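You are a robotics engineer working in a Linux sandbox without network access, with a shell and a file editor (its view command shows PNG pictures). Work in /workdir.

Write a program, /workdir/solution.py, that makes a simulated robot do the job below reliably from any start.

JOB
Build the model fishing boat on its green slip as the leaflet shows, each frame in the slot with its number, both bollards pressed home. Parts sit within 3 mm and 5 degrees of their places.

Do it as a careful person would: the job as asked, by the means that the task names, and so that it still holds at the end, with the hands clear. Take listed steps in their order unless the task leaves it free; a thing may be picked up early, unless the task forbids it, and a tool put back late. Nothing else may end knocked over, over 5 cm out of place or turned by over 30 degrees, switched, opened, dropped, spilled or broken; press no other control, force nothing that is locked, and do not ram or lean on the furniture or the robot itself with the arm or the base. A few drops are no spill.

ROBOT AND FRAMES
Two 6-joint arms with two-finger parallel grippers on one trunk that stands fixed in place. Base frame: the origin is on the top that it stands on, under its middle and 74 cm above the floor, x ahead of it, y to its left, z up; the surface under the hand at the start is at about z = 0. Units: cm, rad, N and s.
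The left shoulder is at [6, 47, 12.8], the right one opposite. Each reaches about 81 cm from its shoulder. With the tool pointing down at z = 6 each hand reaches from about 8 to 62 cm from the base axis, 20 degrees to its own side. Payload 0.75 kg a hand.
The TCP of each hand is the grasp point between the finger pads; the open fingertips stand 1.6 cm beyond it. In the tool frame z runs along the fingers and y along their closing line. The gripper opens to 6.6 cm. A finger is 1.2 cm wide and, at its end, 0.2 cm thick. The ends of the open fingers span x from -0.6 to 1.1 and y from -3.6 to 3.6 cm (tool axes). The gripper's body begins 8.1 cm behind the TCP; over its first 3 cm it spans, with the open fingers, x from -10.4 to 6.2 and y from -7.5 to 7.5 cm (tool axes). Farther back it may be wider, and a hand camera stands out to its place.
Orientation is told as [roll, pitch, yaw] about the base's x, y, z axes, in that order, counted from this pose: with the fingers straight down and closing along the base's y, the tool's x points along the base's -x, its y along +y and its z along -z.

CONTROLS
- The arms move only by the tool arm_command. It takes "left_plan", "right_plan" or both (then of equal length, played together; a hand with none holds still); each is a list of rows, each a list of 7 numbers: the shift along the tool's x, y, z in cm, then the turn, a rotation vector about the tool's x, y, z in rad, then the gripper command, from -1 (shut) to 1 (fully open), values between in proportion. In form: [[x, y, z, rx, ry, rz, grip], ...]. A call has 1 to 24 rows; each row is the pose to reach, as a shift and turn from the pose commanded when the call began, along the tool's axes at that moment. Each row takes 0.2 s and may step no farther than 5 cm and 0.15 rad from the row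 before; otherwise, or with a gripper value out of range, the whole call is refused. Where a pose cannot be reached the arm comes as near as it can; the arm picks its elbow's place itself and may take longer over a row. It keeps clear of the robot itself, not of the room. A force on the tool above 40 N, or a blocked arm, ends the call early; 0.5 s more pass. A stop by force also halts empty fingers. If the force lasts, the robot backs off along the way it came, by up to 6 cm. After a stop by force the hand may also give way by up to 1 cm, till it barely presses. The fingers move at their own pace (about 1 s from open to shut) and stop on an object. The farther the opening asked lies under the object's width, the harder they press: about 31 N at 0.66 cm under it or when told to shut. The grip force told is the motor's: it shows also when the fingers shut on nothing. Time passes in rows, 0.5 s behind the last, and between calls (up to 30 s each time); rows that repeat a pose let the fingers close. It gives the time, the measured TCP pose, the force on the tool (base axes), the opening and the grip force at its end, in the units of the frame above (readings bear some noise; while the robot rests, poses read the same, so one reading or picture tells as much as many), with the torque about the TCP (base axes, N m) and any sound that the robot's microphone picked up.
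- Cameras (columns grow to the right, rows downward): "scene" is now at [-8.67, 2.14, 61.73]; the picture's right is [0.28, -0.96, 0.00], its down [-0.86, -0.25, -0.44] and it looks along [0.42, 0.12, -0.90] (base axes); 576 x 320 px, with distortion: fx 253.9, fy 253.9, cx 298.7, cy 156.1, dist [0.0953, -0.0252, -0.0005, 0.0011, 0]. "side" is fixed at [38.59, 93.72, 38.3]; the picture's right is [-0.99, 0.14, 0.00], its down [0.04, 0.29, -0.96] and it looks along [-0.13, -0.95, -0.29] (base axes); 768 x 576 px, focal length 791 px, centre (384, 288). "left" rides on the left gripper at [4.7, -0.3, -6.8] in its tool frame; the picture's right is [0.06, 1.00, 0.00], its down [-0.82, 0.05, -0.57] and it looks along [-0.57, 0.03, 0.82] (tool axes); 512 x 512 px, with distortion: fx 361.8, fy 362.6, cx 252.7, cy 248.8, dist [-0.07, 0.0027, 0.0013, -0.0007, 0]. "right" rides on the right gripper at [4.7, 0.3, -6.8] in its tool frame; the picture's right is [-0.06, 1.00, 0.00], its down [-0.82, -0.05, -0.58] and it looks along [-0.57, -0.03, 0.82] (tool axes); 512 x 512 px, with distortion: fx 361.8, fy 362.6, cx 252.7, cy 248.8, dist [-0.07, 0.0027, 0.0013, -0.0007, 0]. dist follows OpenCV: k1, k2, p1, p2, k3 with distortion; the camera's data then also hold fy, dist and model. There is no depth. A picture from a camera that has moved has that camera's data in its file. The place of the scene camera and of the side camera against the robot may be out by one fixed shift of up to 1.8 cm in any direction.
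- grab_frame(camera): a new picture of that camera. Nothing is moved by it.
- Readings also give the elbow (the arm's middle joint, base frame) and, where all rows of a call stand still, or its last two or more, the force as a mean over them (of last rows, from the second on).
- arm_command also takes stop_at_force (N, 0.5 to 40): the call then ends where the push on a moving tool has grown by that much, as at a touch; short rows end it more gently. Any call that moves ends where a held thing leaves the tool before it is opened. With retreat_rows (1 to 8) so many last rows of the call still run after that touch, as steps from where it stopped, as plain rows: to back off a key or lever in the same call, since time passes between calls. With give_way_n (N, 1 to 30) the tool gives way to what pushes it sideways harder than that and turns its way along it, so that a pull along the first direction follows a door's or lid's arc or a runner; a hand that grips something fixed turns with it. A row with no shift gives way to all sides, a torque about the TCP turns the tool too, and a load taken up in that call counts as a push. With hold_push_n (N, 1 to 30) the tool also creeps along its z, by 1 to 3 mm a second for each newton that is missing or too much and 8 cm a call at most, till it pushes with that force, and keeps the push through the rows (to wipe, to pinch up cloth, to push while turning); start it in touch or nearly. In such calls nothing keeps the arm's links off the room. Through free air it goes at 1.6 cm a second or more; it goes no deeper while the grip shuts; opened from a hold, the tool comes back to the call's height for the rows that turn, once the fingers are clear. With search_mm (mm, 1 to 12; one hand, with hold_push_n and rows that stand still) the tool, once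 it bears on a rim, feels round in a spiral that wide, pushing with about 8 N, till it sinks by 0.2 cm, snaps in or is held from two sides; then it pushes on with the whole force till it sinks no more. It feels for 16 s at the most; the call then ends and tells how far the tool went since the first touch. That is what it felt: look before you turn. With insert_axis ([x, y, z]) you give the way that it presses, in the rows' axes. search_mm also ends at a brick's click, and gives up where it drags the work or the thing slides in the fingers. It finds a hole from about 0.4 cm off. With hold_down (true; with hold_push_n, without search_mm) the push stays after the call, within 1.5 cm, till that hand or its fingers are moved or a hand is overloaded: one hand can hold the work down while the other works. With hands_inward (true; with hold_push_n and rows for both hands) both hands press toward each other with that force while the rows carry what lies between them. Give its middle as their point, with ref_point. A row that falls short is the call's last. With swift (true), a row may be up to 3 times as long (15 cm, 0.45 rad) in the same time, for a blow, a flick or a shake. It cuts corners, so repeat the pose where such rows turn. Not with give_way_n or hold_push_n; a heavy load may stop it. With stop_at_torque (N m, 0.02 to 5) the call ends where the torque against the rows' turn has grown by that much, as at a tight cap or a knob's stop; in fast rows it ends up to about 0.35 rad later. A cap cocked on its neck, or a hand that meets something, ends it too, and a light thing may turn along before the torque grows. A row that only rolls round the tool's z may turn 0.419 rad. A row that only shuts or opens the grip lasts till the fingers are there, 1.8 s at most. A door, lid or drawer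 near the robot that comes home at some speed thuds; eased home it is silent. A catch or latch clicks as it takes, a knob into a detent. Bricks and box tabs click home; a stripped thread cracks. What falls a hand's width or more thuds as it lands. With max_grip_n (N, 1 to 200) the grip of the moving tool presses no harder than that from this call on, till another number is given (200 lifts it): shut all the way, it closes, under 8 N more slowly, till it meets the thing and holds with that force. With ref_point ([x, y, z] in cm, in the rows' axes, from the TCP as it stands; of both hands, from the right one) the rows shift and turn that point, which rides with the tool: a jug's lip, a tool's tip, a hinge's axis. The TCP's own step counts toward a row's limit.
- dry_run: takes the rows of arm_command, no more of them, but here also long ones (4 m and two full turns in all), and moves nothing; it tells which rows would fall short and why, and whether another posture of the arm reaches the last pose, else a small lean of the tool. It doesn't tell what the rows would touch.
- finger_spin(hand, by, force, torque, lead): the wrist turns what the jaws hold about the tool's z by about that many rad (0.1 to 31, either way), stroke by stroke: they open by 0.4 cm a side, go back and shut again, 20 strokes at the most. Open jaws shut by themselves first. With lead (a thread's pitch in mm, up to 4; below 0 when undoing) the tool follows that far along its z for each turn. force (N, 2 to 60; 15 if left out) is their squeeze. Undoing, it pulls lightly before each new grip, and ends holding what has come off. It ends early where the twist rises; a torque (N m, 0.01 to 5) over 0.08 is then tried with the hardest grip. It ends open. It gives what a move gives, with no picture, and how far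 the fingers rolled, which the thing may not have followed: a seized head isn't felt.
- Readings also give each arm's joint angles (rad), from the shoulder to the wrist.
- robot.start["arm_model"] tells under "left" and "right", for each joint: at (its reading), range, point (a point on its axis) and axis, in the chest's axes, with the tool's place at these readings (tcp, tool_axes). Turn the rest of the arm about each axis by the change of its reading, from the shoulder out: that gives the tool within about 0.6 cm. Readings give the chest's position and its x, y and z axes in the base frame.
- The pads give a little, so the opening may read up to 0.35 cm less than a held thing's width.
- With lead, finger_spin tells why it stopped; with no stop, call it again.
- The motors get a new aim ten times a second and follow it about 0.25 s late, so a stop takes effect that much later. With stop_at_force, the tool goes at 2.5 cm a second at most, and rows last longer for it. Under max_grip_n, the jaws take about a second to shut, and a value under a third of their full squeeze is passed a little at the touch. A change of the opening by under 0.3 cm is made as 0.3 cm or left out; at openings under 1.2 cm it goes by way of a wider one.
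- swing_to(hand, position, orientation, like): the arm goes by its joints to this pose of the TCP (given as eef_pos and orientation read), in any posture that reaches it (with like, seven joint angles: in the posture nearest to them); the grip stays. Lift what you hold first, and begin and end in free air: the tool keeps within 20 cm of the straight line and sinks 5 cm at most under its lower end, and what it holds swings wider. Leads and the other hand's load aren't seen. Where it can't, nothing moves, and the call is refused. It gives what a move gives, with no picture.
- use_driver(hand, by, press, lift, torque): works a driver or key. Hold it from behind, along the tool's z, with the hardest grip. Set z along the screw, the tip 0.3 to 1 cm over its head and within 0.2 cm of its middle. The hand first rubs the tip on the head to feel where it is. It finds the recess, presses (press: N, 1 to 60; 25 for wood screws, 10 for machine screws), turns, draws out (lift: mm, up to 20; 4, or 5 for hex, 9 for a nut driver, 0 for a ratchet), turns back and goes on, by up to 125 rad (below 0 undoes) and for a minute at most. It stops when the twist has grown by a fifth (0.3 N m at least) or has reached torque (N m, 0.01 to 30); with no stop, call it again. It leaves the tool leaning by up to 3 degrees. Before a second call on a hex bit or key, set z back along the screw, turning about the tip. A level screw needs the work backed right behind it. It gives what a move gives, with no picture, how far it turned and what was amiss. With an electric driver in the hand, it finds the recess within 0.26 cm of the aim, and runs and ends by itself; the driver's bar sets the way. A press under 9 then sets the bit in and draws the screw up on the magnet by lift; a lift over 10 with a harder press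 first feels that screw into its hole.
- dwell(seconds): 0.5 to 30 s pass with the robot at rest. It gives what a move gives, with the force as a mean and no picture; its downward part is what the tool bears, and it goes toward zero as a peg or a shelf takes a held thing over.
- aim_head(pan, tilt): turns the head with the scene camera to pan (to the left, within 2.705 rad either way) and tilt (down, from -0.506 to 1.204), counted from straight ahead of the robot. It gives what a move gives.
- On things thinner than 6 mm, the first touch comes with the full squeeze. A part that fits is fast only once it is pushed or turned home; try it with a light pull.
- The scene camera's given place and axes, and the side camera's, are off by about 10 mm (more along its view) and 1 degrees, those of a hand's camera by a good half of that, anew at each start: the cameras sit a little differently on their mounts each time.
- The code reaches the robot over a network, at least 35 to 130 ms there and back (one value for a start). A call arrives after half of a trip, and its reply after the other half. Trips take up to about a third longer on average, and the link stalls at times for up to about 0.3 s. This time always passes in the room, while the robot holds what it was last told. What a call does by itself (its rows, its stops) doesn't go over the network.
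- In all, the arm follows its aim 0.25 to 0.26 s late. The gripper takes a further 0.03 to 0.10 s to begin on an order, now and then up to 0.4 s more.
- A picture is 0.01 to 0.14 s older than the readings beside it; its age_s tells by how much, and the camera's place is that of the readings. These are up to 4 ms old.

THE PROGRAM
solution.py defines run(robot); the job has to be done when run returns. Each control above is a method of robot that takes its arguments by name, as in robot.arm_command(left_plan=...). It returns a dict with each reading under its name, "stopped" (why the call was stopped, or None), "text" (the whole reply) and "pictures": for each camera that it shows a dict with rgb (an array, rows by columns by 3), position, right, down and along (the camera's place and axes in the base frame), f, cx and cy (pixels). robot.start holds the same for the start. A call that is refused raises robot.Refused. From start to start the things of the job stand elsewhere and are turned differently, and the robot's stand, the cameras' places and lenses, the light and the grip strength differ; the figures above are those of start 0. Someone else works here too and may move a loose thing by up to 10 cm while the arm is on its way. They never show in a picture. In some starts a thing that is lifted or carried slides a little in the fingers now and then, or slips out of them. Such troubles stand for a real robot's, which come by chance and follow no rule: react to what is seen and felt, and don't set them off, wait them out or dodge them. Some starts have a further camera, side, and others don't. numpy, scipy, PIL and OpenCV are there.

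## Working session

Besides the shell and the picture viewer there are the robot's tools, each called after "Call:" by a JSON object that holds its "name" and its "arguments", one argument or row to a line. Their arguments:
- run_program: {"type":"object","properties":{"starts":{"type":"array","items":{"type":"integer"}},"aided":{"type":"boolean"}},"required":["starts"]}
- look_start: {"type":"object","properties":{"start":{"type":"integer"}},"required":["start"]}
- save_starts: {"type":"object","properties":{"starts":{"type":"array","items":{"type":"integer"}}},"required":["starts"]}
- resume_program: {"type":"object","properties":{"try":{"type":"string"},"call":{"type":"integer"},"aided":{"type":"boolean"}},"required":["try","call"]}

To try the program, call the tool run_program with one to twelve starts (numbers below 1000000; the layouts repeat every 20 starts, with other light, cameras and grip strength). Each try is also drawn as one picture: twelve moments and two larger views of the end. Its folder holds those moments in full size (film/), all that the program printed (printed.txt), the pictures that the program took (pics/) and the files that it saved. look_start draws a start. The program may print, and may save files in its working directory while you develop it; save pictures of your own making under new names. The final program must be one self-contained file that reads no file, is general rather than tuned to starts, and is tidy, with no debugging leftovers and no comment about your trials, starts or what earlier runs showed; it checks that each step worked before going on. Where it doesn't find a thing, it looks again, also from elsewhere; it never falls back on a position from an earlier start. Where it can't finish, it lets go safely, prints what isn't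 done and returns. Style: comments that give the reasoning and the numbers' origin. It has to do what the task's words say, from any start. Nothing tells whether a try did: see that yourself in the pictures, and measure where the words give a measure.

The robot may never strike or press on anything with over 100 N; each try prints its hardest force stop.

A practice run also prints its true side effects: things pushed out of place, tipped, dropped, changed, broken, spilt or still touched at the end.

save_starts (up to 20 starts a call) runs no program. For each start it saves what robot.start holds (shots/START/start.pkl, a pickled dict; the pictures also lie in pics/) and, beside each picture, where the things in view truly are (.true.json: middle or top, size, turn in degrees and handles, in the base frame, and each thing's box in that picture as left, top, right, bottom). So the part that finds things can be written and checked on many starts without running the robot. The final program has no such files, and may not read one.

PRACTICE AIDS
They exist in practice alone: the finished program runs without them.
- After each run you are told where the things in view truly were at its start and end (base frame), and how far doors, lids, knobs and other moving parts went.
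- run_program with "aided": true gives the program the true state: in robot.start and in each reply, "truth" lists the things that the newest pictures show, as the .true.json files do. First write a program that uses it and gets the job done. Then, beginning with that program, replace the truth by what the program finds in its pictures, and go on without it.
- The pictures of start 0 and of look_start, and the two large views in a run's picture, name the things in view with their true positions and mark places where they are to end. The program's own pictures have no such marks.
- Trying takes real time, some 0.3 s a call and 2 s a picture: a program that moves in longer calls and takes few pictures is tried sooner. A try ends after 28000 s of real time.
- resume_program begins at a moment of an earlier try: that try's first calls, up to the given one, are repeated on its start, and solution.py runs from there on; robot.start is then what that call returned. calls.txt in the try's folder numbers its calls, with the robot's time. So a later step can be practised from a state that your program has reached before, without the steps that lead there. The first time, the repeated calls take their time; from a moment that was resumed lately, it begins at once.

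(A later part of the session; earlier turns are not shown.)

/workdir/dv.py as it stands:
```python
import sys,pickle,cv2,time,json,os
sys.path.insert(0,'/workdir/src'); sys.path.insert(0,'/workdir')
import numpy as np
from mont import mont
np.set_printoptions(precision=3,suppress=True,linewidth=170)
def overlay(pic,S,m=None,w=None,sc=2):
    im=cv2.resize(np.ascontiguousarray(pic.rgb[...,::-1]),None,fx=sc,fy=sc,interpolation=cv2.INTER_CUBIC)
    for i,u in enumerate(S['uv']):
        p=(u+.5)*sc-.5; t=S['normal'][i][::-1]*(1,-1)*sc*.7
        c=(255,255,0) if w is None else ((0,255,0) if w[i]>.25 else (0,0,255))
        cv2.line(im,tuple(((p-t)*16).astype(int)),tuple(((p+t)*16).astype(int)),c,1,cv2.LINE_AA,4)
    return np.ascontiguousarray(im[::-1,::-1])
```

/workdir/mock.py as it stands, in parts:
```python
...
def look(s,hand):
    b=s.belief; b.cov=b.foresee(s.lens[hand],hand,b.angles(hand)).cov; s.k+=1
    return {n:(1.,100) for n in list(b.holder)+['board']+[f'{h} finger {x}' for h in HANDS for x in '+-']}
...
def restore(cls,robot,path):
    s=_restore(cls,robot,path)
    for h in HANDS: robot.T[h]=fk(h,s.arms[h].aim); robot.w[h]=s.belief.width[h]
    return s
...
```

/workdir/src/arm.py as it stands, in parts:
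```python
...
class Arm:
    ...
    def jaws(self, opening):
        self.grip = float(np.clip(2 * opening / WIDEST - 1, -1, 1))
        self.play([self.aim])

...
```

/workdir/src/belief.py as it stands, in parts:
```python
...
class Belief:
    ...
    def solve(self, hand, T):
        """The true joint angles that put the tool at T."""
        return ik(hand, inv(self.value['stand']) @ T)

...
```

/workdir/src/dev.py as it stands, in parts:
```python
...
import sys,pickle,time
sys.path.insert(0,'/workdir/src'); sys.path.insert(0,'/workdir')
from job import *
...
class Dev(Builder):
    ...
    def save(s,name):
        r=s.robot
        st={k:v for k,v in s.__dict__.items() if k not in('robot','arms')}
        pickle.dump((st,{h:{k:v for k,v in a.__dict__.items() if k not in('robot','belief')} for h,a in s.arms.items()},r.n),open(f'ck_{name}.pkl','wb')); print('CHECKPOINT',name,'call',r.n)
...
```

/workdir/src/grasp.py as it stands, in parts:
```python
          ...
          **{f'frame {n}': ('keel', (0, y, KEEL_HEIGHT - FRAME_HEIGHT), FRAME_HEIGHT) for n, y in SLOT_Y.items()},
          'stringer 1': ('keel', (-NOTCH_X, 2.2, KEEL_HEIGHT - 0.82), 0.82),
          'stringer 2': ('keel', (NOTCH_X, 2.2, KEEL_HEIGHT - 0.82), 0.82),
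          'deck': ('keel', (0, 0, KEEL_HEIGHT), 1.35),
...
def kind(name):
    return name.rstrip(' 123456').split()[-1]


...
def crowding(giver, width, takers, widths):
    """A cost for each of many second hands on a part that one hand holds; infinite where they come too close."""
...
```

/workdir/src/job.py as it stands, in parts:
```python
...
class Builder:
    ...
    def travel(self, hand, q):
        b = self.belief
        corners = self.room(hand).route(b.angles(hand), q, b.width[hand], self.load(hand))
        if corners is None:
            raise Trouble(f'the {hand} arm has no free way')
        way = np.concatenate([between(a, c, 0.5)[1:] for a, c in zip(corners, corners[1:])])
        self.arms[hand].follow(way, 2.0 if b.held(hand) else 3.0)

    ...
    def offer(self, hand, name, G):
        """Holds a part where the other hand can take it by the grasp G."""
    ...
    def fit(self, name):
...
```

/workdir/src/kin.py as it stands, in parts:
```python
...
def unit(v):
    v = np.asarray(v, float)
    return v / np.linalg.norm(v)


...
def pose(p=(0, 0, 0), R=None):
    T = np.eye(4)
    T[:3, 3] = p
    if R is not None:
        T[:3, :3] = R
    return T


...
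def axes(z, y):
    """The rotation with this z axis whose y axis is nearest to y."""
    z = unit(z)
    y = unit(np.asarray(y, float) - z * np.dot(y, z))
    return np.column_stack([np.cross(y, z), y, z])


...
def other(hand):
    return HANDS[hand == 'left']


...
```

View /workdir/v/b.png

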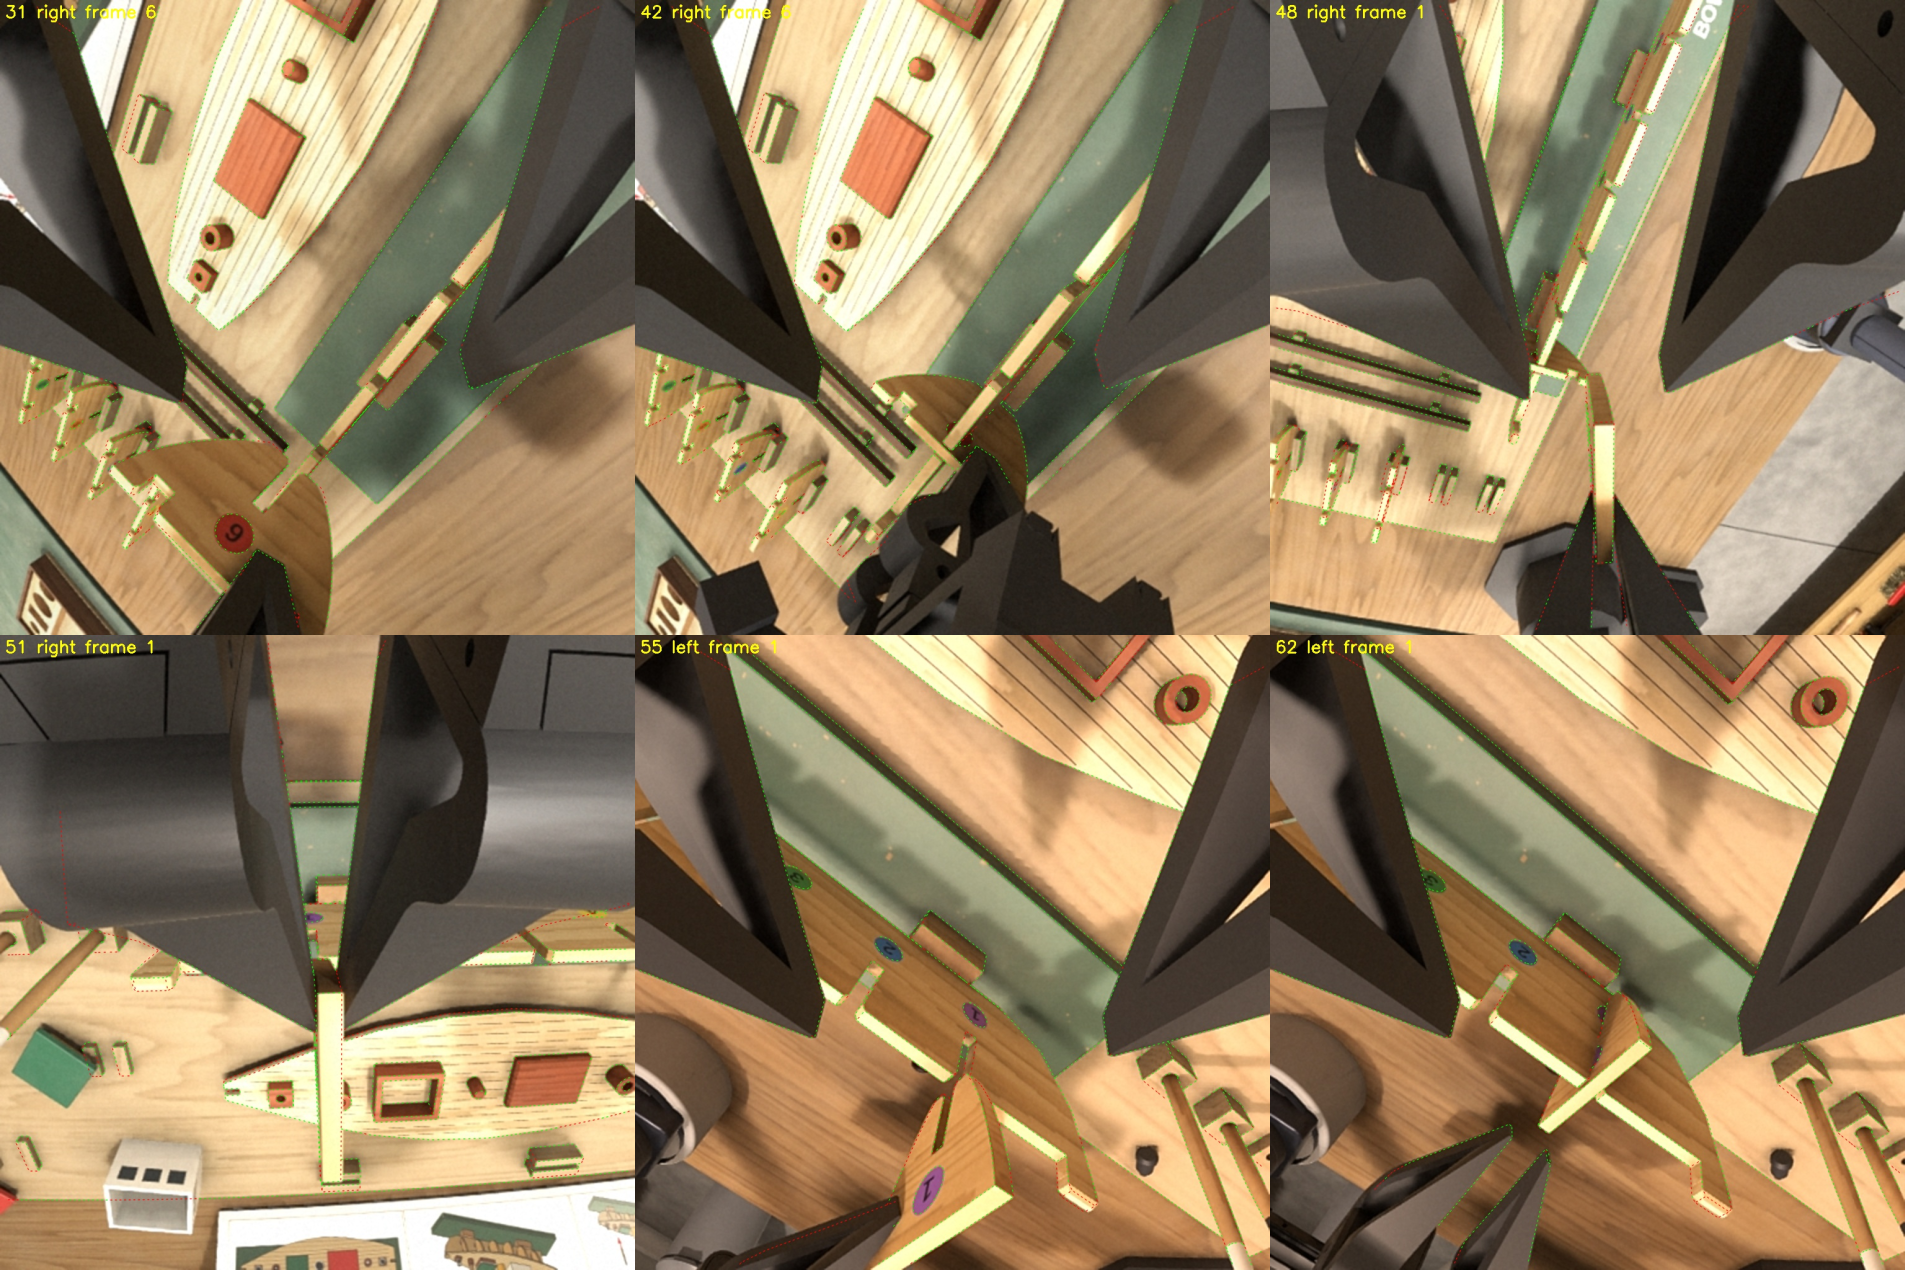

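View /workdir/v/a.png

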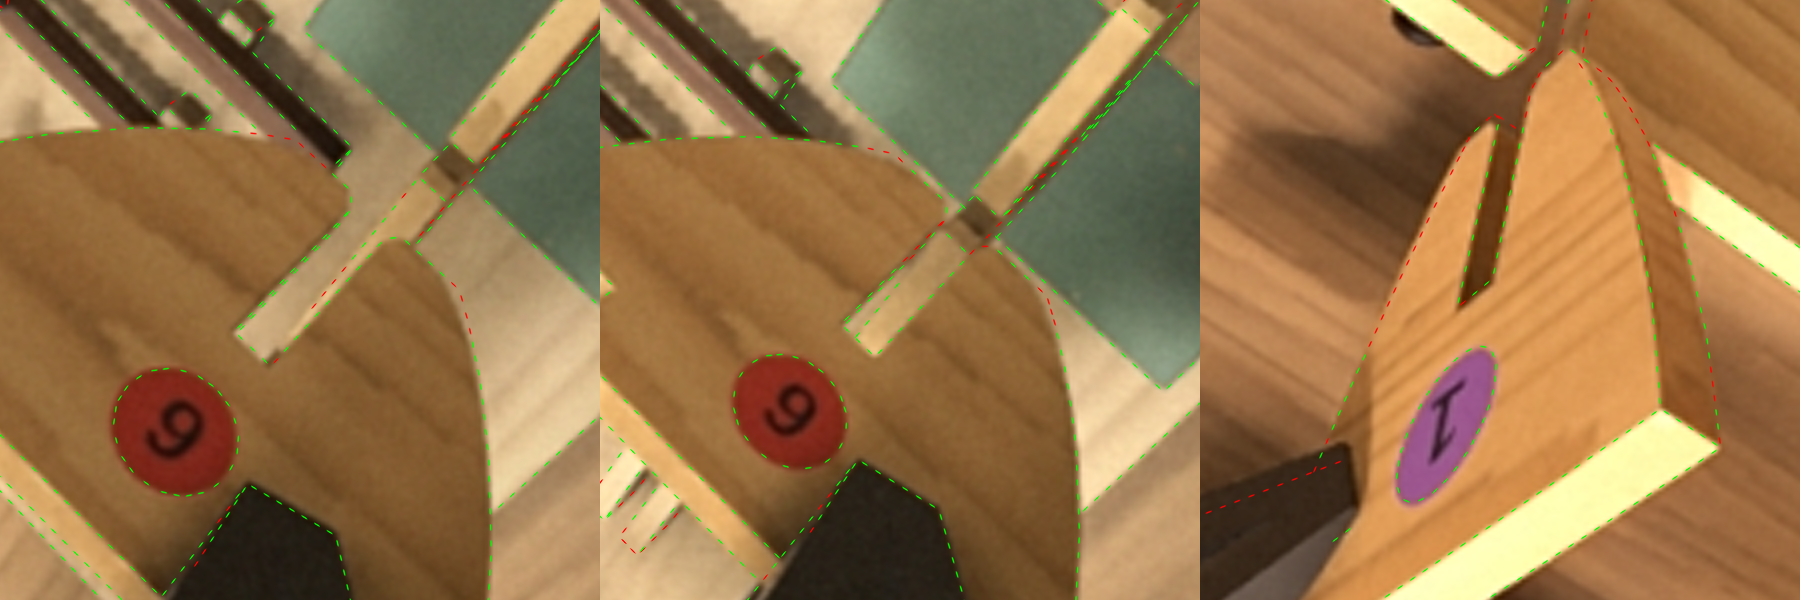

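```bash
cd /workdir && cat >> src/dev.py <<'E'
def show(s,name,views):
    """holds a part up to the other camera; views are (point, direction of sight, distance) in the part's frame"""
    b=s.belief; h=b.holder[name]; e=other(h); s.arms[e].jaws(WIDEST); tag=s.tag; s.tag='show '+name
    for P,v,d in views:
        for up in (EZ,-EZ,EX,EY,-EX,-EY):
            if abs(unit(v)@up)>.9: continue
            C=pose(np.array(P)-unit(v)*d,axes(v,up)); G=C@inv(b.value[e+' mount'])
            if not np.isfinite(crowding(inv(b.value[name]),b.width[h],[G],[5.4])[0]): continue
            try:
                s.offer(h,name,G); s.travel(e,b.solve(e,b.pose(name)@G)); s.look(e); print('SHOWN',name,s.k-1); break
            except Trouble as x: print('show',x)
    s.tag=tag
VIEWS=dict(frame=[((0,0,2.4),EY,14),((0,0,1.5),(0,-1,.8),13)],stringer=[((0,8,0),(1,0,.1),12),((0,-8,0),(.5,.5,1),12)],deck=[((0,-9,0),(.2,0,1),20),((0,12,0),(1,0,.3),14)],
 wheelhouse=[((0,0,0),(.3,.2,1),13),((0,0,1),(0,1,.05),14)],hatch=[((0,0,0),(.5,.3,1),12),((0,0,.5),(0,1,0),13),((0,0,.5),(1,0,0),13)],roof=[((0,0,0),(.5,.3,1),13),((0,0,.5),(0,1,0),14)],
 funnel=[((0,0,0),(.3,.2,1),11),((0,0,1),(1,0,0),11)],bollard=[((0,0,.6),(1,0,0),10.5),((0,0,.6),(0,1,0),10.5)],mast=[((0,0,1),(1,0,0),11),((0,0,1),(0,1,0),11)])
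class Show(Dev):
    def best_seat(s,hand,name):
        if name not in s.__dict__.setdefault('shown',[]): s.shown.append(name); show(s,name,VIEWS[kind(name)])
        return super().best_seat(hand,name)
E
cat > solution.py <<'E'
import sys; sys.path.insert(0,'/workdir/src')
from dev import *
def run(robot):
    s=Show.restore(robot,'/workdir/runs/012_start5/ck_e.pkl'); b=s.belief
    for name in FRAMES[::-1]+['stringer 2','stringer 1','deck']:
        s.tag=name; s.fit(name); s.save(name.replace(' ',''))
    print('\n'*1500)
E
python mock.py 5 2>&1 | grep -E "SHOWN|show|plan|rror|rouble|layout|File"
```

```text
plan frame 6 left 0.75 put 0.39 [-1.4  0.   3.8] [ 0.26  0.   -0.97] [0.97 0.   0.26]
  File "/workdir/mock.py", line 43, in <module>
    m=Mock(int(k)); t=time.time(); f(m); print('layout',k,'calls',m.calls,'rows',m.rows,'cpu %.0f'%(time.time()-t))
  File "/workdir/solution.py", line 6, in run
  File "/workdir/src/job.py", line 285, in fit
  File "/workdir/src/dev.py", line 56, in best_seat
    if name not in s.__dict__.setdefault('shown',[]): s.shown.append(name); show(s,name,VIEWS[kind(name)])
  File "/workdir/src/dev.py", line 46, in show
  File "/workdir/src/grasp.py", line 105, in crowding
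TypeError: list indices must be integers or slices, not tuple
```

```bash
cd /workdir && ls -la . src runs && wc -l src/*.py *.py && cat solution.py
```

```text
.:
total 148
drwxr-xr-x 11 agent agent 4096 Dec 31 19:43 .
drwxr-xr-x 22 root  root  4096 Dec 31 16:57 ..
drwxr-xr-x  2 agent agent 4096 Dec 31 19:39 __pycache__
-rw-r--r--  1 agent agent 1390 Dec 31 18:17 base0.py
-rw-r--r--  1 agent agent 1750 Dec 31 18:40 batch.py
-rw-r--r--  1 agent agent 2024 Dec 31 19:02 dfit.py
-rw-r--r--  1 agent agent 2470 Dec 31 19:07 dims.json
-rw-r--r--  1 agent agent  551 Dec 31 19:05 dshow.py
-rw-r--r--  1 agent agent  667 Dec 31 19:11 dv.py
-rw-r--r--  1 agent agent  792 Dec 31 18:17 e1.py
-rw-r--r--  1 agent agent 2252 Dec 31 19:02 ffit.py
-rw-r--r--  1 agent agent 3884 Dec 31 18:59 fit.py
-rw-r--r--  1 agent agent  904 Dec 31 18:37 hys.py
-rw-r--r--  1 agent agent 1578 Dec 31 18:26 kfit.py
-rw-r--r--  1 agent agent 2251 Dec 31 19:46 mock.py
-rw-r--r--  1 agent agent  634 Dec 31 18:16 mont.py
drwxr-xr-x  2 agent agent 4096 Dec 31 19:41 o
drwxr-xr-x  2 agent agent 4096 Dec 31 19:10 old
-rw-r--r--  1 agent agent 1162 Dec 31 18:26 ortho.py
-rw-r--r--  1 agent agent  341 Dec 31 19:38 ov.py
drwxr-xr-x  2 agent agent 4096 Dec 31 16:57 pics
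drwxr-xr-x 16 agent agent 4096 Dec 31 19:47 runs
-rw-r--r--  1 agent agent 2417 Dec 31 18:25 sfm.py
-rw-r--r--  1 agent agent 1835 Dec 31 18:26 sfm2.py
drwxr-xr-x 22 agent agent 4096 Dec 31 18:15 shots
-rw-r--r--  1 agent agent  388 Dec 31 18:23 show.py
-rw-r--r--  1 agent agent  302 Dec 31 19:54 solution.py
drwxr-xr-x  3 agent agent 4096 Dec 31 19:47 src
drwxr-xr-x  3 agent agent 4096 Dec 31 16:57 start0
-rw-r--r--  1 agent agent  433 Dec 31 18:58 t1.py
-rw-r--r--  1 agent agent 1026 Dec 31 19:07 t2.py
-rw-r--r--  1 agent agent 1078 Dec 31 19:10 t3.py
-rw-r--r--  1 agent agent  940 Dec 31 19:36 t4.py
-rw-r--r--  1 agent agent  765 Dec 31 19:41 t5.py
-rw-r--r--  1 agent agent  437 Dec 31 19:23 t6.py
drwxr-xr-x  2 agent agent 4096 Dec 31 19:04 v
-rw-r--r--  1 agent agent 1058 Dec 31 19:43 zoom.py

runs:
total 64
drwxr-xr-x 16 agent agent 4096 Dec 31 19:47 .
drwxr-xr-x 11 agent agent 4096 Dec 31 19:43 ..
drwxr-xr-x  4 agent agent 4096 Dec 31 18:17 002_start0
drwxr-xr-x  4 agent agent 4096 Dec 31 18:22 003_start5
drwxr-xr-x  4 agent agent 4096 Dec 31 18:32 004_start5
drwxr-xr-x  4 agent agent 4096 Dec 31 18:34 005_start26
drwxr-xr-x  4 agent agent 4096 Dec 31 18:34 005_start5
drwxr-xr-x  4 agent agent 4096 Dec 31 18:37 006_start26
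drwxr-xr-x  4 agent agent 4096 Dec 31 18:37 006_start5
drwxr-xr-x  4 agent agent 4096 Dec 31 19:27 007_start5
drwxr-xr-x  4 agent agent 4096 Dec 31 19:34 008_start5
drwxr-xr-x  5 agent agent 4096 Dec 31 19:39 009_start5
drwxr-xr-x  5 agent agent 4096 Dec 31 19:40 010_start5
drwxr-xr-x  5 agent agent 4096 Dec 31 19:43 011_start5
drwxr-xr-x  5 agent agent 4096 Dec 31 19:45 012_start5
drwxr-xr-x  5 agent agent 4096 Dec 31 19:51 013_start5

src:
total 116
drwxr-xr-x  3 agent agent  4096 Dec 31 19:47 .
drwxr-xr-x 11 agent agent  4096 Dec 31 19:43 ..
drwxr-xr-x  2 agent agent  4096 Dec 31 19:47 __pycache__
-rw-r--r--  1 agent agent  4784 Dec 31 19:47 arm.py
-rw-r--r--  1 agent agent 14858 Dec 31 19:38 belief.py
-rw-r--r--  1 agent agent  3597 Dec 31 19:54 dev.py
-rw-r--r--  1 agent agent  5174 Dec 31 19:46 grasp.py
-rw-r--r--  1 agent agent 14916 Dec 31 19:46 job.py
-rw-r--r--  1 agent agent  4663 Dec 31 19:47 kin.py
-rw-r--r--  1 agent agent  8596 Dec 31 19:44 kit.py
-rw-r--r--  1 agent agent  5240 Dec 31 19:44 mesh.py
-rw-r--r--  1 agent agent  8215 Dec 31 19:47 room.py
-rw-r--r--  1 agent agent 11466 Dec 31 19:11 sight.py
   100 src/arm.py
   309 src/belief.py
    57 src/dev.py
   105 src/grasp.py
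   291 src/job.py
   139 src/kin.py
   157 src/kit.py
   123 src/mesh.py
   154 src/room.py
   221 src/sight.py
    26 base0.py
    29 batch.py
    34 dfit.py
     8 dshow.py
    12 dv.py
    12 e1.py
    36 ffit.py
    61 fit.py
    17 hys.py
    30 kfit.py
    43 mock.py
    11 mont.py
    18 ortho.py
     5 ov.py
    42 sfm.py
    28 sfm2.py
     5 show.py
     7 solution.py
     9 t1.py
    16 t2.py
    16 t3.py
    14 t4.py
    11 t5.py
     5 t6.py
    13 zoom.py
  2164 total
import sys; sys.path.insert(0,'/workdir/src')
from dev import *
def run(robot):
    s=Show.restore(robot,'/workdir/runs/012_start5/ck_e.pkl'); b=s.belief
    for name in FRAMES[::-1]+['stringer 2','stringer 1','deck']:
        s.tag=name; s.fit(name); s.save(name.replace(' ',''))
    print('\n'*1500)
```

```bash
cd /workdir && cat src/kin.py src/mesh.py src/kit.py
```

```text
import numpy as np
from scipy.spatial.transform import Rotation as Rot

# ---- Geometry ----

EX, EY, EZ = np.eye(3)


def unit(v):
    v = np.asarray(v, float)
    return v / np.linalg.norm(v)


def skew(v):
    return np.array([[0, -v[2], v[1]], [v[2], 0, -v[0]], [-v[1], v[0], 0]])


def rot(w):
    angle = np.linalg.norm(w)
    if angle < 1e-12:
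        return np.eye(3)
    K = skew(w) / angle
    return np.eye(3) + np.sin(angle) * K + (1 - np.cos(angle)) * K @ K


def rotvec(T):
    return Rot.from_matrix(T[..., :3, :3]).as_rotvec()


def pose(p=(0, 0, 0), R=None):
    T = np.eye(4)
    T[:3, 3] = p
    if R is not None:
        T[:3, :3] = R
    return T


def inv(T):
    return np.linalg.inv(T)


def apply(T, P):
    """A point or many points, moved by one pose or by each of many."""
    P = np.asarray(P, float)
    return P @ T[..., :3, :3].swapaxes(-1, -2) + (T[..., None, :3, 3] if P.ndim > 1 else T[..., :3, 3])


def axes(z, y):
    """The rotation with this z axis whose y axis is nearest to y."""
    z = unit(z)
    y = unit(np.asarray(y, float) - z * np.dot(y, z))
    return np.column_stack([np.cross(y, z), y, z])


def nudge(step):
    return pose(step[:3], rot(step[3:]))


def difference(A, B):
    """The shift and turn, in A's axes, that lead from pose A to pose B."""
    D = inv(A) @ B
    return np.r_[D[:3, 3], rotvec(D)]


def adjoint(T):
    """Maps a small shift and turn in T's axes to the same motion about the origin."""
    A = np.zeros((6, 6))
    A[:3, :3] = A[3:, 3:] = T[:3, :3]
    A[:3, 3:] = skew(T[:3, 3]) @ T[:3, :3]
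    return A


# ---- The arms' kinematics ----
# Lengths and joint ranges are those of robot.start["arm_model"]. The upper arm is cranked by CRANK rad.

UPPER_ARM, CRANK, FOREARM, HAND = 30.585, 0.1963, 30.0, 19.98
HANDS = ('left', 'right')
SHOULDER = {'left': np.array([6, 47, 12.82]), 'right': np.array([6, -47, 12.82])}
SENSE = {'left': -1.0, 'right': 1.0}
LOWEST = np.array([-3.05, -1.81, CRANK + 0.15, -3.05, 0.2, -3.05])
HIGHEST = np.array([3.05, 1.22, 3.0, 3.05, 2.15, 3.05])


def other(hand):
    return HANDS[hand == 'left']


def links(hand, q):
    """The frame of each of the six joints and of the tool, for one or many rows of joint angles."""
    q = np.asarray(q, float)
    s = SENSE[hand]
    angles = q * (s, 1, 1, s, 1, s) + (0, CRANK, -CRANK, 0, 0, 0)
    T = pose(SHOULDER[hand])
    frames = []
    for k, length in enumerate((0, 0, UPPER_ARM, FOREARM, 0, 0)):
        i, j = (0, 1) if k in (0, 3, 5) else (2, 0)
        step = np.broadcast_to(pose((0, 0, length)), q.shape[:-1] + (4, 4)).copy()
        step[..., i, i] = step[..., j, j] = np.cos(angles[..., k])
        step[..., j, i] = np.sin(angles[..., k])
        step[..., i, j] = -step[..., j, i]
        T = T @ step
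        frames.append(T)
    return frames + [T @ pose((0, 0, HAND))]


def fk(hand, q):
    return links(hand, q)[-1]


def joint_twists(hand, q):
    """The tool's motion about the base's origin for a radian of each joint, as columns."""
    frames = np.array(links(hand, q)[:6])
    about = np.array([T[:3, 2] * SENSE[hand] if k in (0, 3, 5) else T[:3, 1] for k, T in enumerate(frames)])
    return np.vstack([np.cross(frames[:, :3, 3], about).T, about.T])


def ik(hand, T):
    """Joint angles (elbow up, wrist bent forward) for one or many tool poses, or as near as the arm stretches."""
    s = SENSE[hand]
    x, y, z = np.moveaxis(T[..., :3, 3] - T[..., :3, 2] * HAND - SHOULDER[hand], -1, 0)
    d = np.sqrt(x * x + y * y + z * z).clip(1, UPPER_ARM + FOREARM - 1e-6)
    bearing, lean = np.arctan2(y, x), np.arctan2(np.hypot(x, y), z)
    a = np.arccos((UPPER_ARM ** 2 + d * d - FOREARM ** 2) / (2 * UPPER_ARM * d))
    b = np.arccos((FOREARM ** 2 + d * d - UPPER_ARM ** 2) / (2 * FOREARM * d))
    forearm = Rot.from_euler('ZY', np.stack([bearing, lean + b], -1).reshape(-1, 2)).as_matrix()
    M = forearm.reshape(d.shape + (3, 3)).swapaxes(-1, -2) @ T[..., :3, :3]
    return np.stack([s * bearing, lean - a - CRANK, a + b + CRANK, s * np.arctan2(M[..., 1, 2], M[..., 0, 2]),
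                     np.arccos(M[..., 2, 2].clip(-1, 1)), s * np.arctan2(M[..., 2, 1], -M[..., 2, 0])], -1)


def slack(q):
    """About how far (rad) an arm is from its stops, from a straight elbow or wrist, and from a wrist over its foot."""
    out = UPPER_ARM * np.sin(q[..., 1] + CRANK) + FOREARM * np.sin(q[..., 1] + q[..., 2])
    return np.minimum(np.minimum(q - LOWEST, HIGHEST - q).min(-1), (out - 8) / 20)


def joints(reply, hand):
    """The six joint readings; the third of the seven that are told is always zero."""
    return np.delete(np.array(reply[hand + '_joint angles'], float), 2)
import numpy as np
from kin import *

COLOURS = dict(table=(150, 112, 78), board=(200, 170, 125), ply=(215, 170, 105), deck=(235, 212, 160),
               redwood=(160, 72, 48), slip=(88, 122, 98), block=(220, 172, 118), walnut=(100, 62, 48),
               white=(235, 230, 222), glass=(50, 52, 54), roof=(200, 55, 48), hatch=(58, 112, 78),
               ochre=(190, 130, 30), black=(48, 46, 48), spar=(190, 135, 80), robot=(30, 27, 25), unknown=(0, 0, 0),
               **{'dot 1': (135, 65, 140), 'dot 2': (55, 105, 175), 'dot 3': (65, 140, 60), 'dot 4': (225, 190, 40),
               'dot 5': (235, 120, 30), 'dot 6': (200, 45, 30)})
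PAINT = {name: i for i, name in enumerate(COLOURS)}
LOG_COLOUR = np.log(np.array(list(COLOURS.values()), float) + 12)


def ears(poly):
    left = list(range(len(poly)))
    turn = lambda a, b, c: (b[0] - a[0]) * (c[1] - a[1]) - (b[1] - a[1]) * (c[0] - a[0])
    sense = np.sign(sum(turn(poly[0], poly[i], poly[i + 1]) for i in range(1, len(poly) - 1)))
    out = []
    while len(left) > 3:
        best = None
        for k in range(len(left)):
            tri = [left[k - 1], left[k], left[(k + 1) % len(left)]]
            a, b, c = poly[tri]
            if sense * turn(a, b, c) <= 1e-7:
                continue
            rest = poly[[i for i in left if i not in tri]].T
            inside = np.min([sense * turn(a, b, rest), sense * turn(b, c, rest), sense * turn(c, a, rest)], 0) > -1e-7
            size = np.linalg.norm(a - c)
            if not inside.any() and (best is None or size < best[0]):
                best = size, k, tri
        if best is None:
            break
        out.append(best[2])
        del left[best[1]]
    return out + [left[:3]]


class Mesh:
    def __init__(self):
        self.V, self.F, self.paint, self.sure = np.zeros((0, 3)), [], [], []

    def loft(self, loops, paint, tube=False, sure=True):
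        loops = np.array(loops, float)
        m, n = loops.shape[:2]
        paints = [paint] * m if isinstance(paint, str) else paint
        F, P = [], []
        for k in range(m if tube else m - 1):
            a, b = k * n, (k + 1) % m * n
            for i in range(n):
                j = (i + 1) % n
                F += [(a + i, a + j, b + j), (a + i, b + j, b + i)]
                P += [paints[k]] * 2
        for k in () if tube else (0, m - 1):
            flat = np.delete(loops[k], np.argmin(np.ptp(loops[k], axis=0)), axis=1)
            for t in ears(flat) if k == 0 or m > 1 else []:
                F.append(tuple(k * n + i for i in (t[::-1] if k == 0 else t)))
                P.append(paints[max(k - 1, 0)])
        V, F = loops.reshape(-1, 3), np.array(F)
        if np.linalg.det(V[F]).sum() < 0:
            F = F[:, ::-1]
        self.F += list(F + len(self.V))
        self.V = np.vstack([self.V, V])
        self.paint += [PAINT[p] for p in P]
        self.sure += [sure] * len(F)
        return self

    def prism(self, outline, axis, lo, hi, paint, **kw):
        return self.loft([np.insert(np.array(outline, float), axis, h, axis=1) for h in (lo, hi)], paint, **kw)

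    def box(self, x, y, dx, dy, lo, hi, paint, **kw):
        return self.prism(rect(dx, dy) + (x, y), 2, lo, hi, paint, **kw)

    def stack(self, x, y, levels, paint, **kw):
        return self.loft([np.insert(o + (x, y), 2, z, axis=1) for o, z in levels], paint, **kw)

    def lead_in(self, x, y, dx, dy, z, paint):
        """The taper under a box that guides it into its seat."""
        return self.stack(x, y, [(rect(dx - 0.3, dy - 0.3), z - 0.2), (rect(dx, dy), z)], paint)

    def turned(self, x, y, profile, paint, **kw):
        return self.stack(x, y, [(circle(r), z) for r, z in profile], paint, **kw)

    def socket(self, x, y, outer, inner, lo, hi, paint):
        return self.stack(x, y, [(outer, lo), (outer, hi), (inner, hi), (inner, lo)], paint, tube=True)

    def done(self):
        self.F, self.paint, self.sure = np.array(self.F), np.array(self.paint), np.array(self.sure)
        a, b, c = self.V[self.F].transpose(1, 0, 2)
        N = np.cross(b - a, c - a)
        self.N = N / np.linalg.norm(N, axis=1, keepdims=True).clip(1e-9)
        beside = {}
        for f, tri in enumerate(self.F.tolist()):
            for k in range(3):
                beside.setdefault(tuple(sorted((tri[k], tri[k - 1]))), []).append(f)
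        E = np.array([list(e) + f for e, f in beside.items() if len(f) == 2 and self.sure[f[0]]], int).reshape(-1, 4)
        flat = (self.N[E[:, 2]] * self.N[E[:, 3]]).sum(1)
        repainted = self.paint[E[:, 2]] != self.paint[E[:, 3]]
        keep = (flat < 0.9999) | repainted
        self.E, self.sharp = E[keep], ((flat < 0.6) | repainted)[keep]
        self.centre = (self.V.min(0) + self.V.max(0)) / 2
        self.radius = np.linalg.norm(self.V - self.centre, axis=1).max()
        return self


SIDES = 16


def circle(r):
    a = np.arange(SIDES) * 2 * np.pi / SIDES
    return np.column_stack([np.cos(a), np.sin(a)]) * r * 1.01


def square(half):
    c = circle(1)
    return c / np.abs(c).max(1, keepdims=True) * half


def rect(dx, dy):
    return np.array([(1, 1), (-1, 1), (-1, -1), (1, -1)]) * (dx / 2, dy / 2)


def mirrored(half):
    return list(half) + [(-a, b) for a, b in half[::-1]]
from mesh import *

# ---- The kit ----
# All sizes were measured by fitting these shapes to hand-camera pictures of the kit (to about 0.02 cm).
# Places are in the board's frame: origin on the table under the slip's middle, x toward the leaflet, y aft.
# A part's origin is the middle of its underside, with its axes as it sits in the finished boat.

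BOARD_TOP, BLOCK_TOP, KEEL_HEIGHT, FRAME_HEIGHT, DECK_THICK = 0.9, 4.7, 5.8, 5.2, 0.4
TABS = ((-8.8, 2.0), (8.8, 3.0))                              # y and length
SLOT_Y = {n: -11.0 + 4.4 * (n - 1) for n in range(1, 7)}
RACK_ORDER = (1, 6, 4, 2, 5, 3)
NOTCH_X = 2.6
PAD_Y, SOCKET_Y = (-13.0, 14.0), {'tall mast': -9.2, 'short mast': 10.8}
PLINTH_Y, PEG_Y, COAMING_Y = 5.4, 0.2, -4.6
HOLDER_Y = {'tall mast': -22.5, 'short mast': -27.5, 'bollard 1': -32.5, 'bollard 2': -37.5}
MAST_LENGTH = {'tall mast': 12.5, 'short mast': 9.0}
# A frame's half width, and the power and depth of the superellipse that its side follows.
FRAME_SHAPE = {1: (2.7, 1.33, 6.15), 2: (4.3, 1.71, 5.81), 3: (5.1, 2.46, 5.55),
               4: (5.4, 3.27, 5.38), 5: (4.9, 2.24, 5.57), 6: (4.1, 1.5, 5.93)}


def board_mesh():
    """The board with all that is fixed to it: the slip, its blocks, the racks and the holders."""
    m = Mesh().box(10.5, 0, 31.95, 83.95, 0, BOARD_TOP, 'board').box(0, 0, 8.94, 35.92, BOARD_TOP, 2.87, 'slip')
    for y, length in TABS:
        m.socket(0, y, rect(2.2, length + 1.41), rect(0.54, length + 0.05), 2.87, BLOCK_TOP, 'block')
    for side in (-1, 1):
        for y, length in TABS:
            m.box(23.3 + side * 0.64, y, 0.69, length + 1, BOARD_TOP, 2.3, 'board')
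        for k in range(6):
            m.box(-2.5 + 5.2 * k + side * 0.648, 33.5, 0.69, 4.39, BOARD_TOP, 2.3, 'board')
        for y in (20.8, 24.4):
            m.box(12.5 + side * 6.5, y, 0.8, 1.6, BOARD_TOP, 1.8, 'board')
        m.box(11.5, -24.5 + side, 2.4, 0.78, BOARD_TOP, 1.5, 'board')
        m.box(20.5, -34.5 + side * 1.6, 3.2, 0.78, BOARD_TOP, 1.5, 'board')
    for name, y in HOLDER_Y.items():
        half, hole, top = (0.99, 0.445, 2.7) if name in MAST_LENGTH else (0.89, 0.34, 1.7)
        m.socket(2, y, square(half), circle(hole), BOARD_TOP, top, 'board')
    return m


def keel_mesh():
    top = KEEL_HEIGHT
    side = [(14, 0), (14, 3.2), (17, 4.6), (17, 6.95), (16.85, 7.15), (15.95, 7.15), (15.8, 6.95), (15.8, top)]
    for y in sorted(SLOT_Y.values(), reverse=True):
        side += [(y + a, z) for a, z in mirrored([(0.41, top), (0.275, top - 0.2), (0.275, 3.2)])]
    side += [(-15.8, top), (-15.8, 6.95), (-15.95, 7.15), (-17.05, 7.15), (-17.2, 6.95), (-17.06, 6.0),
             (-16.37, 3.33), (-14.7, 0.87), (-12.2, 0)]
    for y, length in TABS:
        side += [(y - a, z) for a, z in mirrored([(length / 2, 0), (length / 2, -1.6)])]
    m = Mesh().prism(side, 0, -0.25, 0.25, 'ply').lead_in(0, 0.9, 0.5, 26.2, 0, 'ply')
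    for y, length in TABS:
        m.lead_in(0, y, 0.5, length, -1.6, 'ply')
    for n, y in SLOT_Y.items():
        m.prism(circle(0.63) + (y, 1.8), 0, -0.26, 0.26, f'dot {n}')
    return m


def frame_mesh(n):
    width, power, depth = FRAME_SHAPE[n]
    top = FRAME_HEIGHT
    half = [(0.26, 2.6), (0.26, 0.2), (0.4, 0)]
    half += [(width * (1 - ((top - z) / depth) ** power) ** (1 / power), z)
             for z in (0, 0.3, 0.8, 1.5, 2.4, 3.3, 4.2, top)]
    if n > 1:
        half += [(NOTCH_X + a, z) for a, z in mirrored([(0.54, top), (0.43, top - 0.2), (0.43, 4.37)])]
    m = Mesh().prism(mirrored(half), 1, -0.25, 0.25, 'ply')
    return m.prism(circle(0.64) + (0, 3.9), 1, -0.26, 0.26, f'dot {n}')


def deck_mesh():
    half = [(0.283, -15.77), (0.283, -16.8), (0.72, -16.8), (3.1, -11), (4.6, -6.6), (5.4, -2.2), (5.6, 2.2),
            (5.2, 6.6), (4.4, 11), (3.7, 14), (2.7, 16.8), (0.283, 16.8), (0.283, 15.77)]
    z = DECK_THICK
    m = Mesh().prism(mirrored(half), 2, 0, z, 'deck')
    for y in PAD_Y:
        m.socket(0, y, square(0.795), circle(0.31), z, 1.2, 'redwood')
    for y in SOCKET_Y.values():
        m.socket(0, y, circle(0.795), circle(0.4), z, 1.8, 'redwood')
    m.stack(0, PLINTH_Y, [(rect(4.12, 5.32), z), (rect(4.12, 5.32), 0.9), (rect(3.76, 4.96), 1.1)], 'redwood')
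    m.turned(0, PEG_Y, [(0.485, z), (0.485, 1.5), (0.35, 1.7)], 'redwood')
    return m.socket(0, COAMING_Y, rect(3.99, 4.39), rect(3.2, 3.6), z, 1.7, 'redwood')


def wheelhouse_mesh():
    m = Mesh().socket(0, 0, rect(4.8, 6), rect(4.19, 5.39), 0, 4.2, 'white')
    for side in (-1, 1):
        for y in (-1.7, 0, 1.7):
            m.prism(rect(1.19, 1.09) + (y, 3.05), 0, side * 2.39, side * 2.41, 'glass')
        for x in (-1, 1):
            m.prism(rect(1.49, 1.09) + (x, 3.05), 1, side * 2.99, side * 3.01, 'glass')
    return m


def lid_mesh(plate, plug, paint):
    levels = [(rect(*plug) - 0.15 * np.sign(rect(1, 1)), 0), (rect(*plug), 0.2), (rect(*plug), 0.8)]
    return Mesh().box(0, 0, *plate, 0.8, 1.2, paint).stack(0, 0, levels, 'spar')


def mast_mesh(length, tip):
    profile = [(0.27, 0), (0.39, 0.2), (0.39, 0.6 * length), (0.305, length - 1.58), (0.27, length - 0.1), (0.19, length)]
    return Mesh().turned(0, 0, profile, ['spar', 'spar', 'spar', tip, tip])


def finger_mesh(side):
    """A finger in the tool's frame with the gripper shut; each section is z, then x and y of its corners."""
    sections = [(1.6, -0.21, 0.78, 0.78, 0, 0.13), (-2.47, -1.7, 1.72, 1.59, 0.404, 1.94),
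                (-3.46, -2.08, 2.2, 1.95, 0.513, 2.24), (-4.7, -2.55, 2.66, 2.71, 0.639, 2.32),
                (-5.4, -1.61, 1.83, 1.83, 0.6, 2.33), (-7.0, -1.61, 1.83, 1.83, 0.6, 2.33)]
    m = Mesh().loft([[(back, side * inner, z), (front, side * inner, z), (corner, side * outer, z),
                      (back, side * outer, z)] for z, back, front, corner, inner, outer in sections], 'robot')
    return m.box(0.1, side * 3.0, 3.8, 2.4, -7.0, -4.4, 'unknown', sure=False)


# The rest of an arm as boxes: the link that carries each (6 is the tool), its middle, size and pitch.
ARM_BOXES = [(6, (0.1, 0, -8.2), (4.6, 14.2, 3.0), 0), (6, (-0.4, 0, -12.8), (5.0, 4.4, 6.4), 0),
             (6, (5.2, 0, -7.8), (1.6, 1.6, 1.6), -0.6), (6, (-7.7, 0, -11.4), (4.8, 4.8, 3.0), 0.44),
             (6, (-4.2, 0, -12.4), (3.4, 2.4, 2.4), 0), (4, (0.3, 0, 2.2), (6.6, 5.4, 8.0), 0),
             (3, (0, 0, -5.0), (4.4, 6.0, 12.0), 0), (2, (0, 0, 9.0), (5.0, 7.0, 24.0), 0),
             (1, (0, 0, 15.0), (8.0, 9.0, 32.0), 0)]


def box_mesh(size, paint, sure=False):
    return Mesh().box(0, 0, size[0], size[1], -size[2] / 2, size[2] / 2, paint, sure=sure).done()


def make_meshes():
    meshes = {'board': board_mesh(), 'keel': keel_mesh(), 'deck': deck_mesh(), 'wheelhouse': wheelhouse_mesh(),
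              'hatch': lid_mesh((4.4, 4.8), (3.12, 3.52), 'hatch'), 'roof': lid_mesh((5.4, 6.6), (4.12, 5.32), 'roof'),
              'funnel': Mesh().turned(0, 0, [(0.975, 0), (0.975, 4.62), (1, 4.63), (1, 5.7), (0.9, 5.8)],
                                      ['ochre', 'black', 'black', 'black']),
              'tall mast': mast_mesh(12.5, 'white'), 'short mast': mast_mesh(9.0, 'black'),
              'finger +': finger_mesh(1), 'finger -': finger_mesh(-1),
              'table': Mesh().box(10, 0, 160, 200, -1, 0, 'table', sure=False),
              # The leaflet leans back by 30 degrees; its foot varies by 2 cm, so its edges are not used.
              'leaflet': Mesh().prism([(28.5, 0), (44.5, 28), (48, 0)], 1, -20, 21, 'unknown', sure=False)}
    for n in SLOT_Y:
        meshes[f'frame {n}'] = frame_mesh(n)
    for n in (1, 2):
        meshes[f'stringer {n}'] = Mesh().box(0, 0, 0.8, 20.4, 0, 0.8, 'walnut')
        meshes[f'bollard {n}'] = Mesh().turned(0, 0, [(0.17, 0), (0.29, 0.2), (0.29, 0.69), (0.53, 0.69), (0.53, 1.8),
                                                      (0.66, 1.8), (0.66, 2.03), (0.51, 2.15)], 'black')
    return {name: mesh.done() for name, mesh in meshes.items()}


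MESHES = make_meshes()
ARM_MESHES = [(link, box_mesh(size, 'robot'), pose(middle, rot(EY * pitch))) for link, middle, size, pitch in ARM_BOXES]


def racked():
    """Where the board's racks, rests and holders keep the parts that have one."""
    across = rot(EZ * np.pi / 2)
    places = {'keel': pose((23.3, 0, 2.7)), 'deck': pose((13.7, 0, 1.8))}
    places.update({name: pose((2, HOLDER_Y[name], BOARD_TOP)) for name in MAST_LENGTH})
    places.update({f'frame {n}': pose((-2.5 + 5.2 * k, 33.5, BOARD_TOP), across) for k, n in enumerate(RACK_ORDER)})
    places.update({f'stringer {n}': pose((12.5, y, 1.8), across) for n, y in ((1, 20.8), (2, 24.4))})
    return places
```

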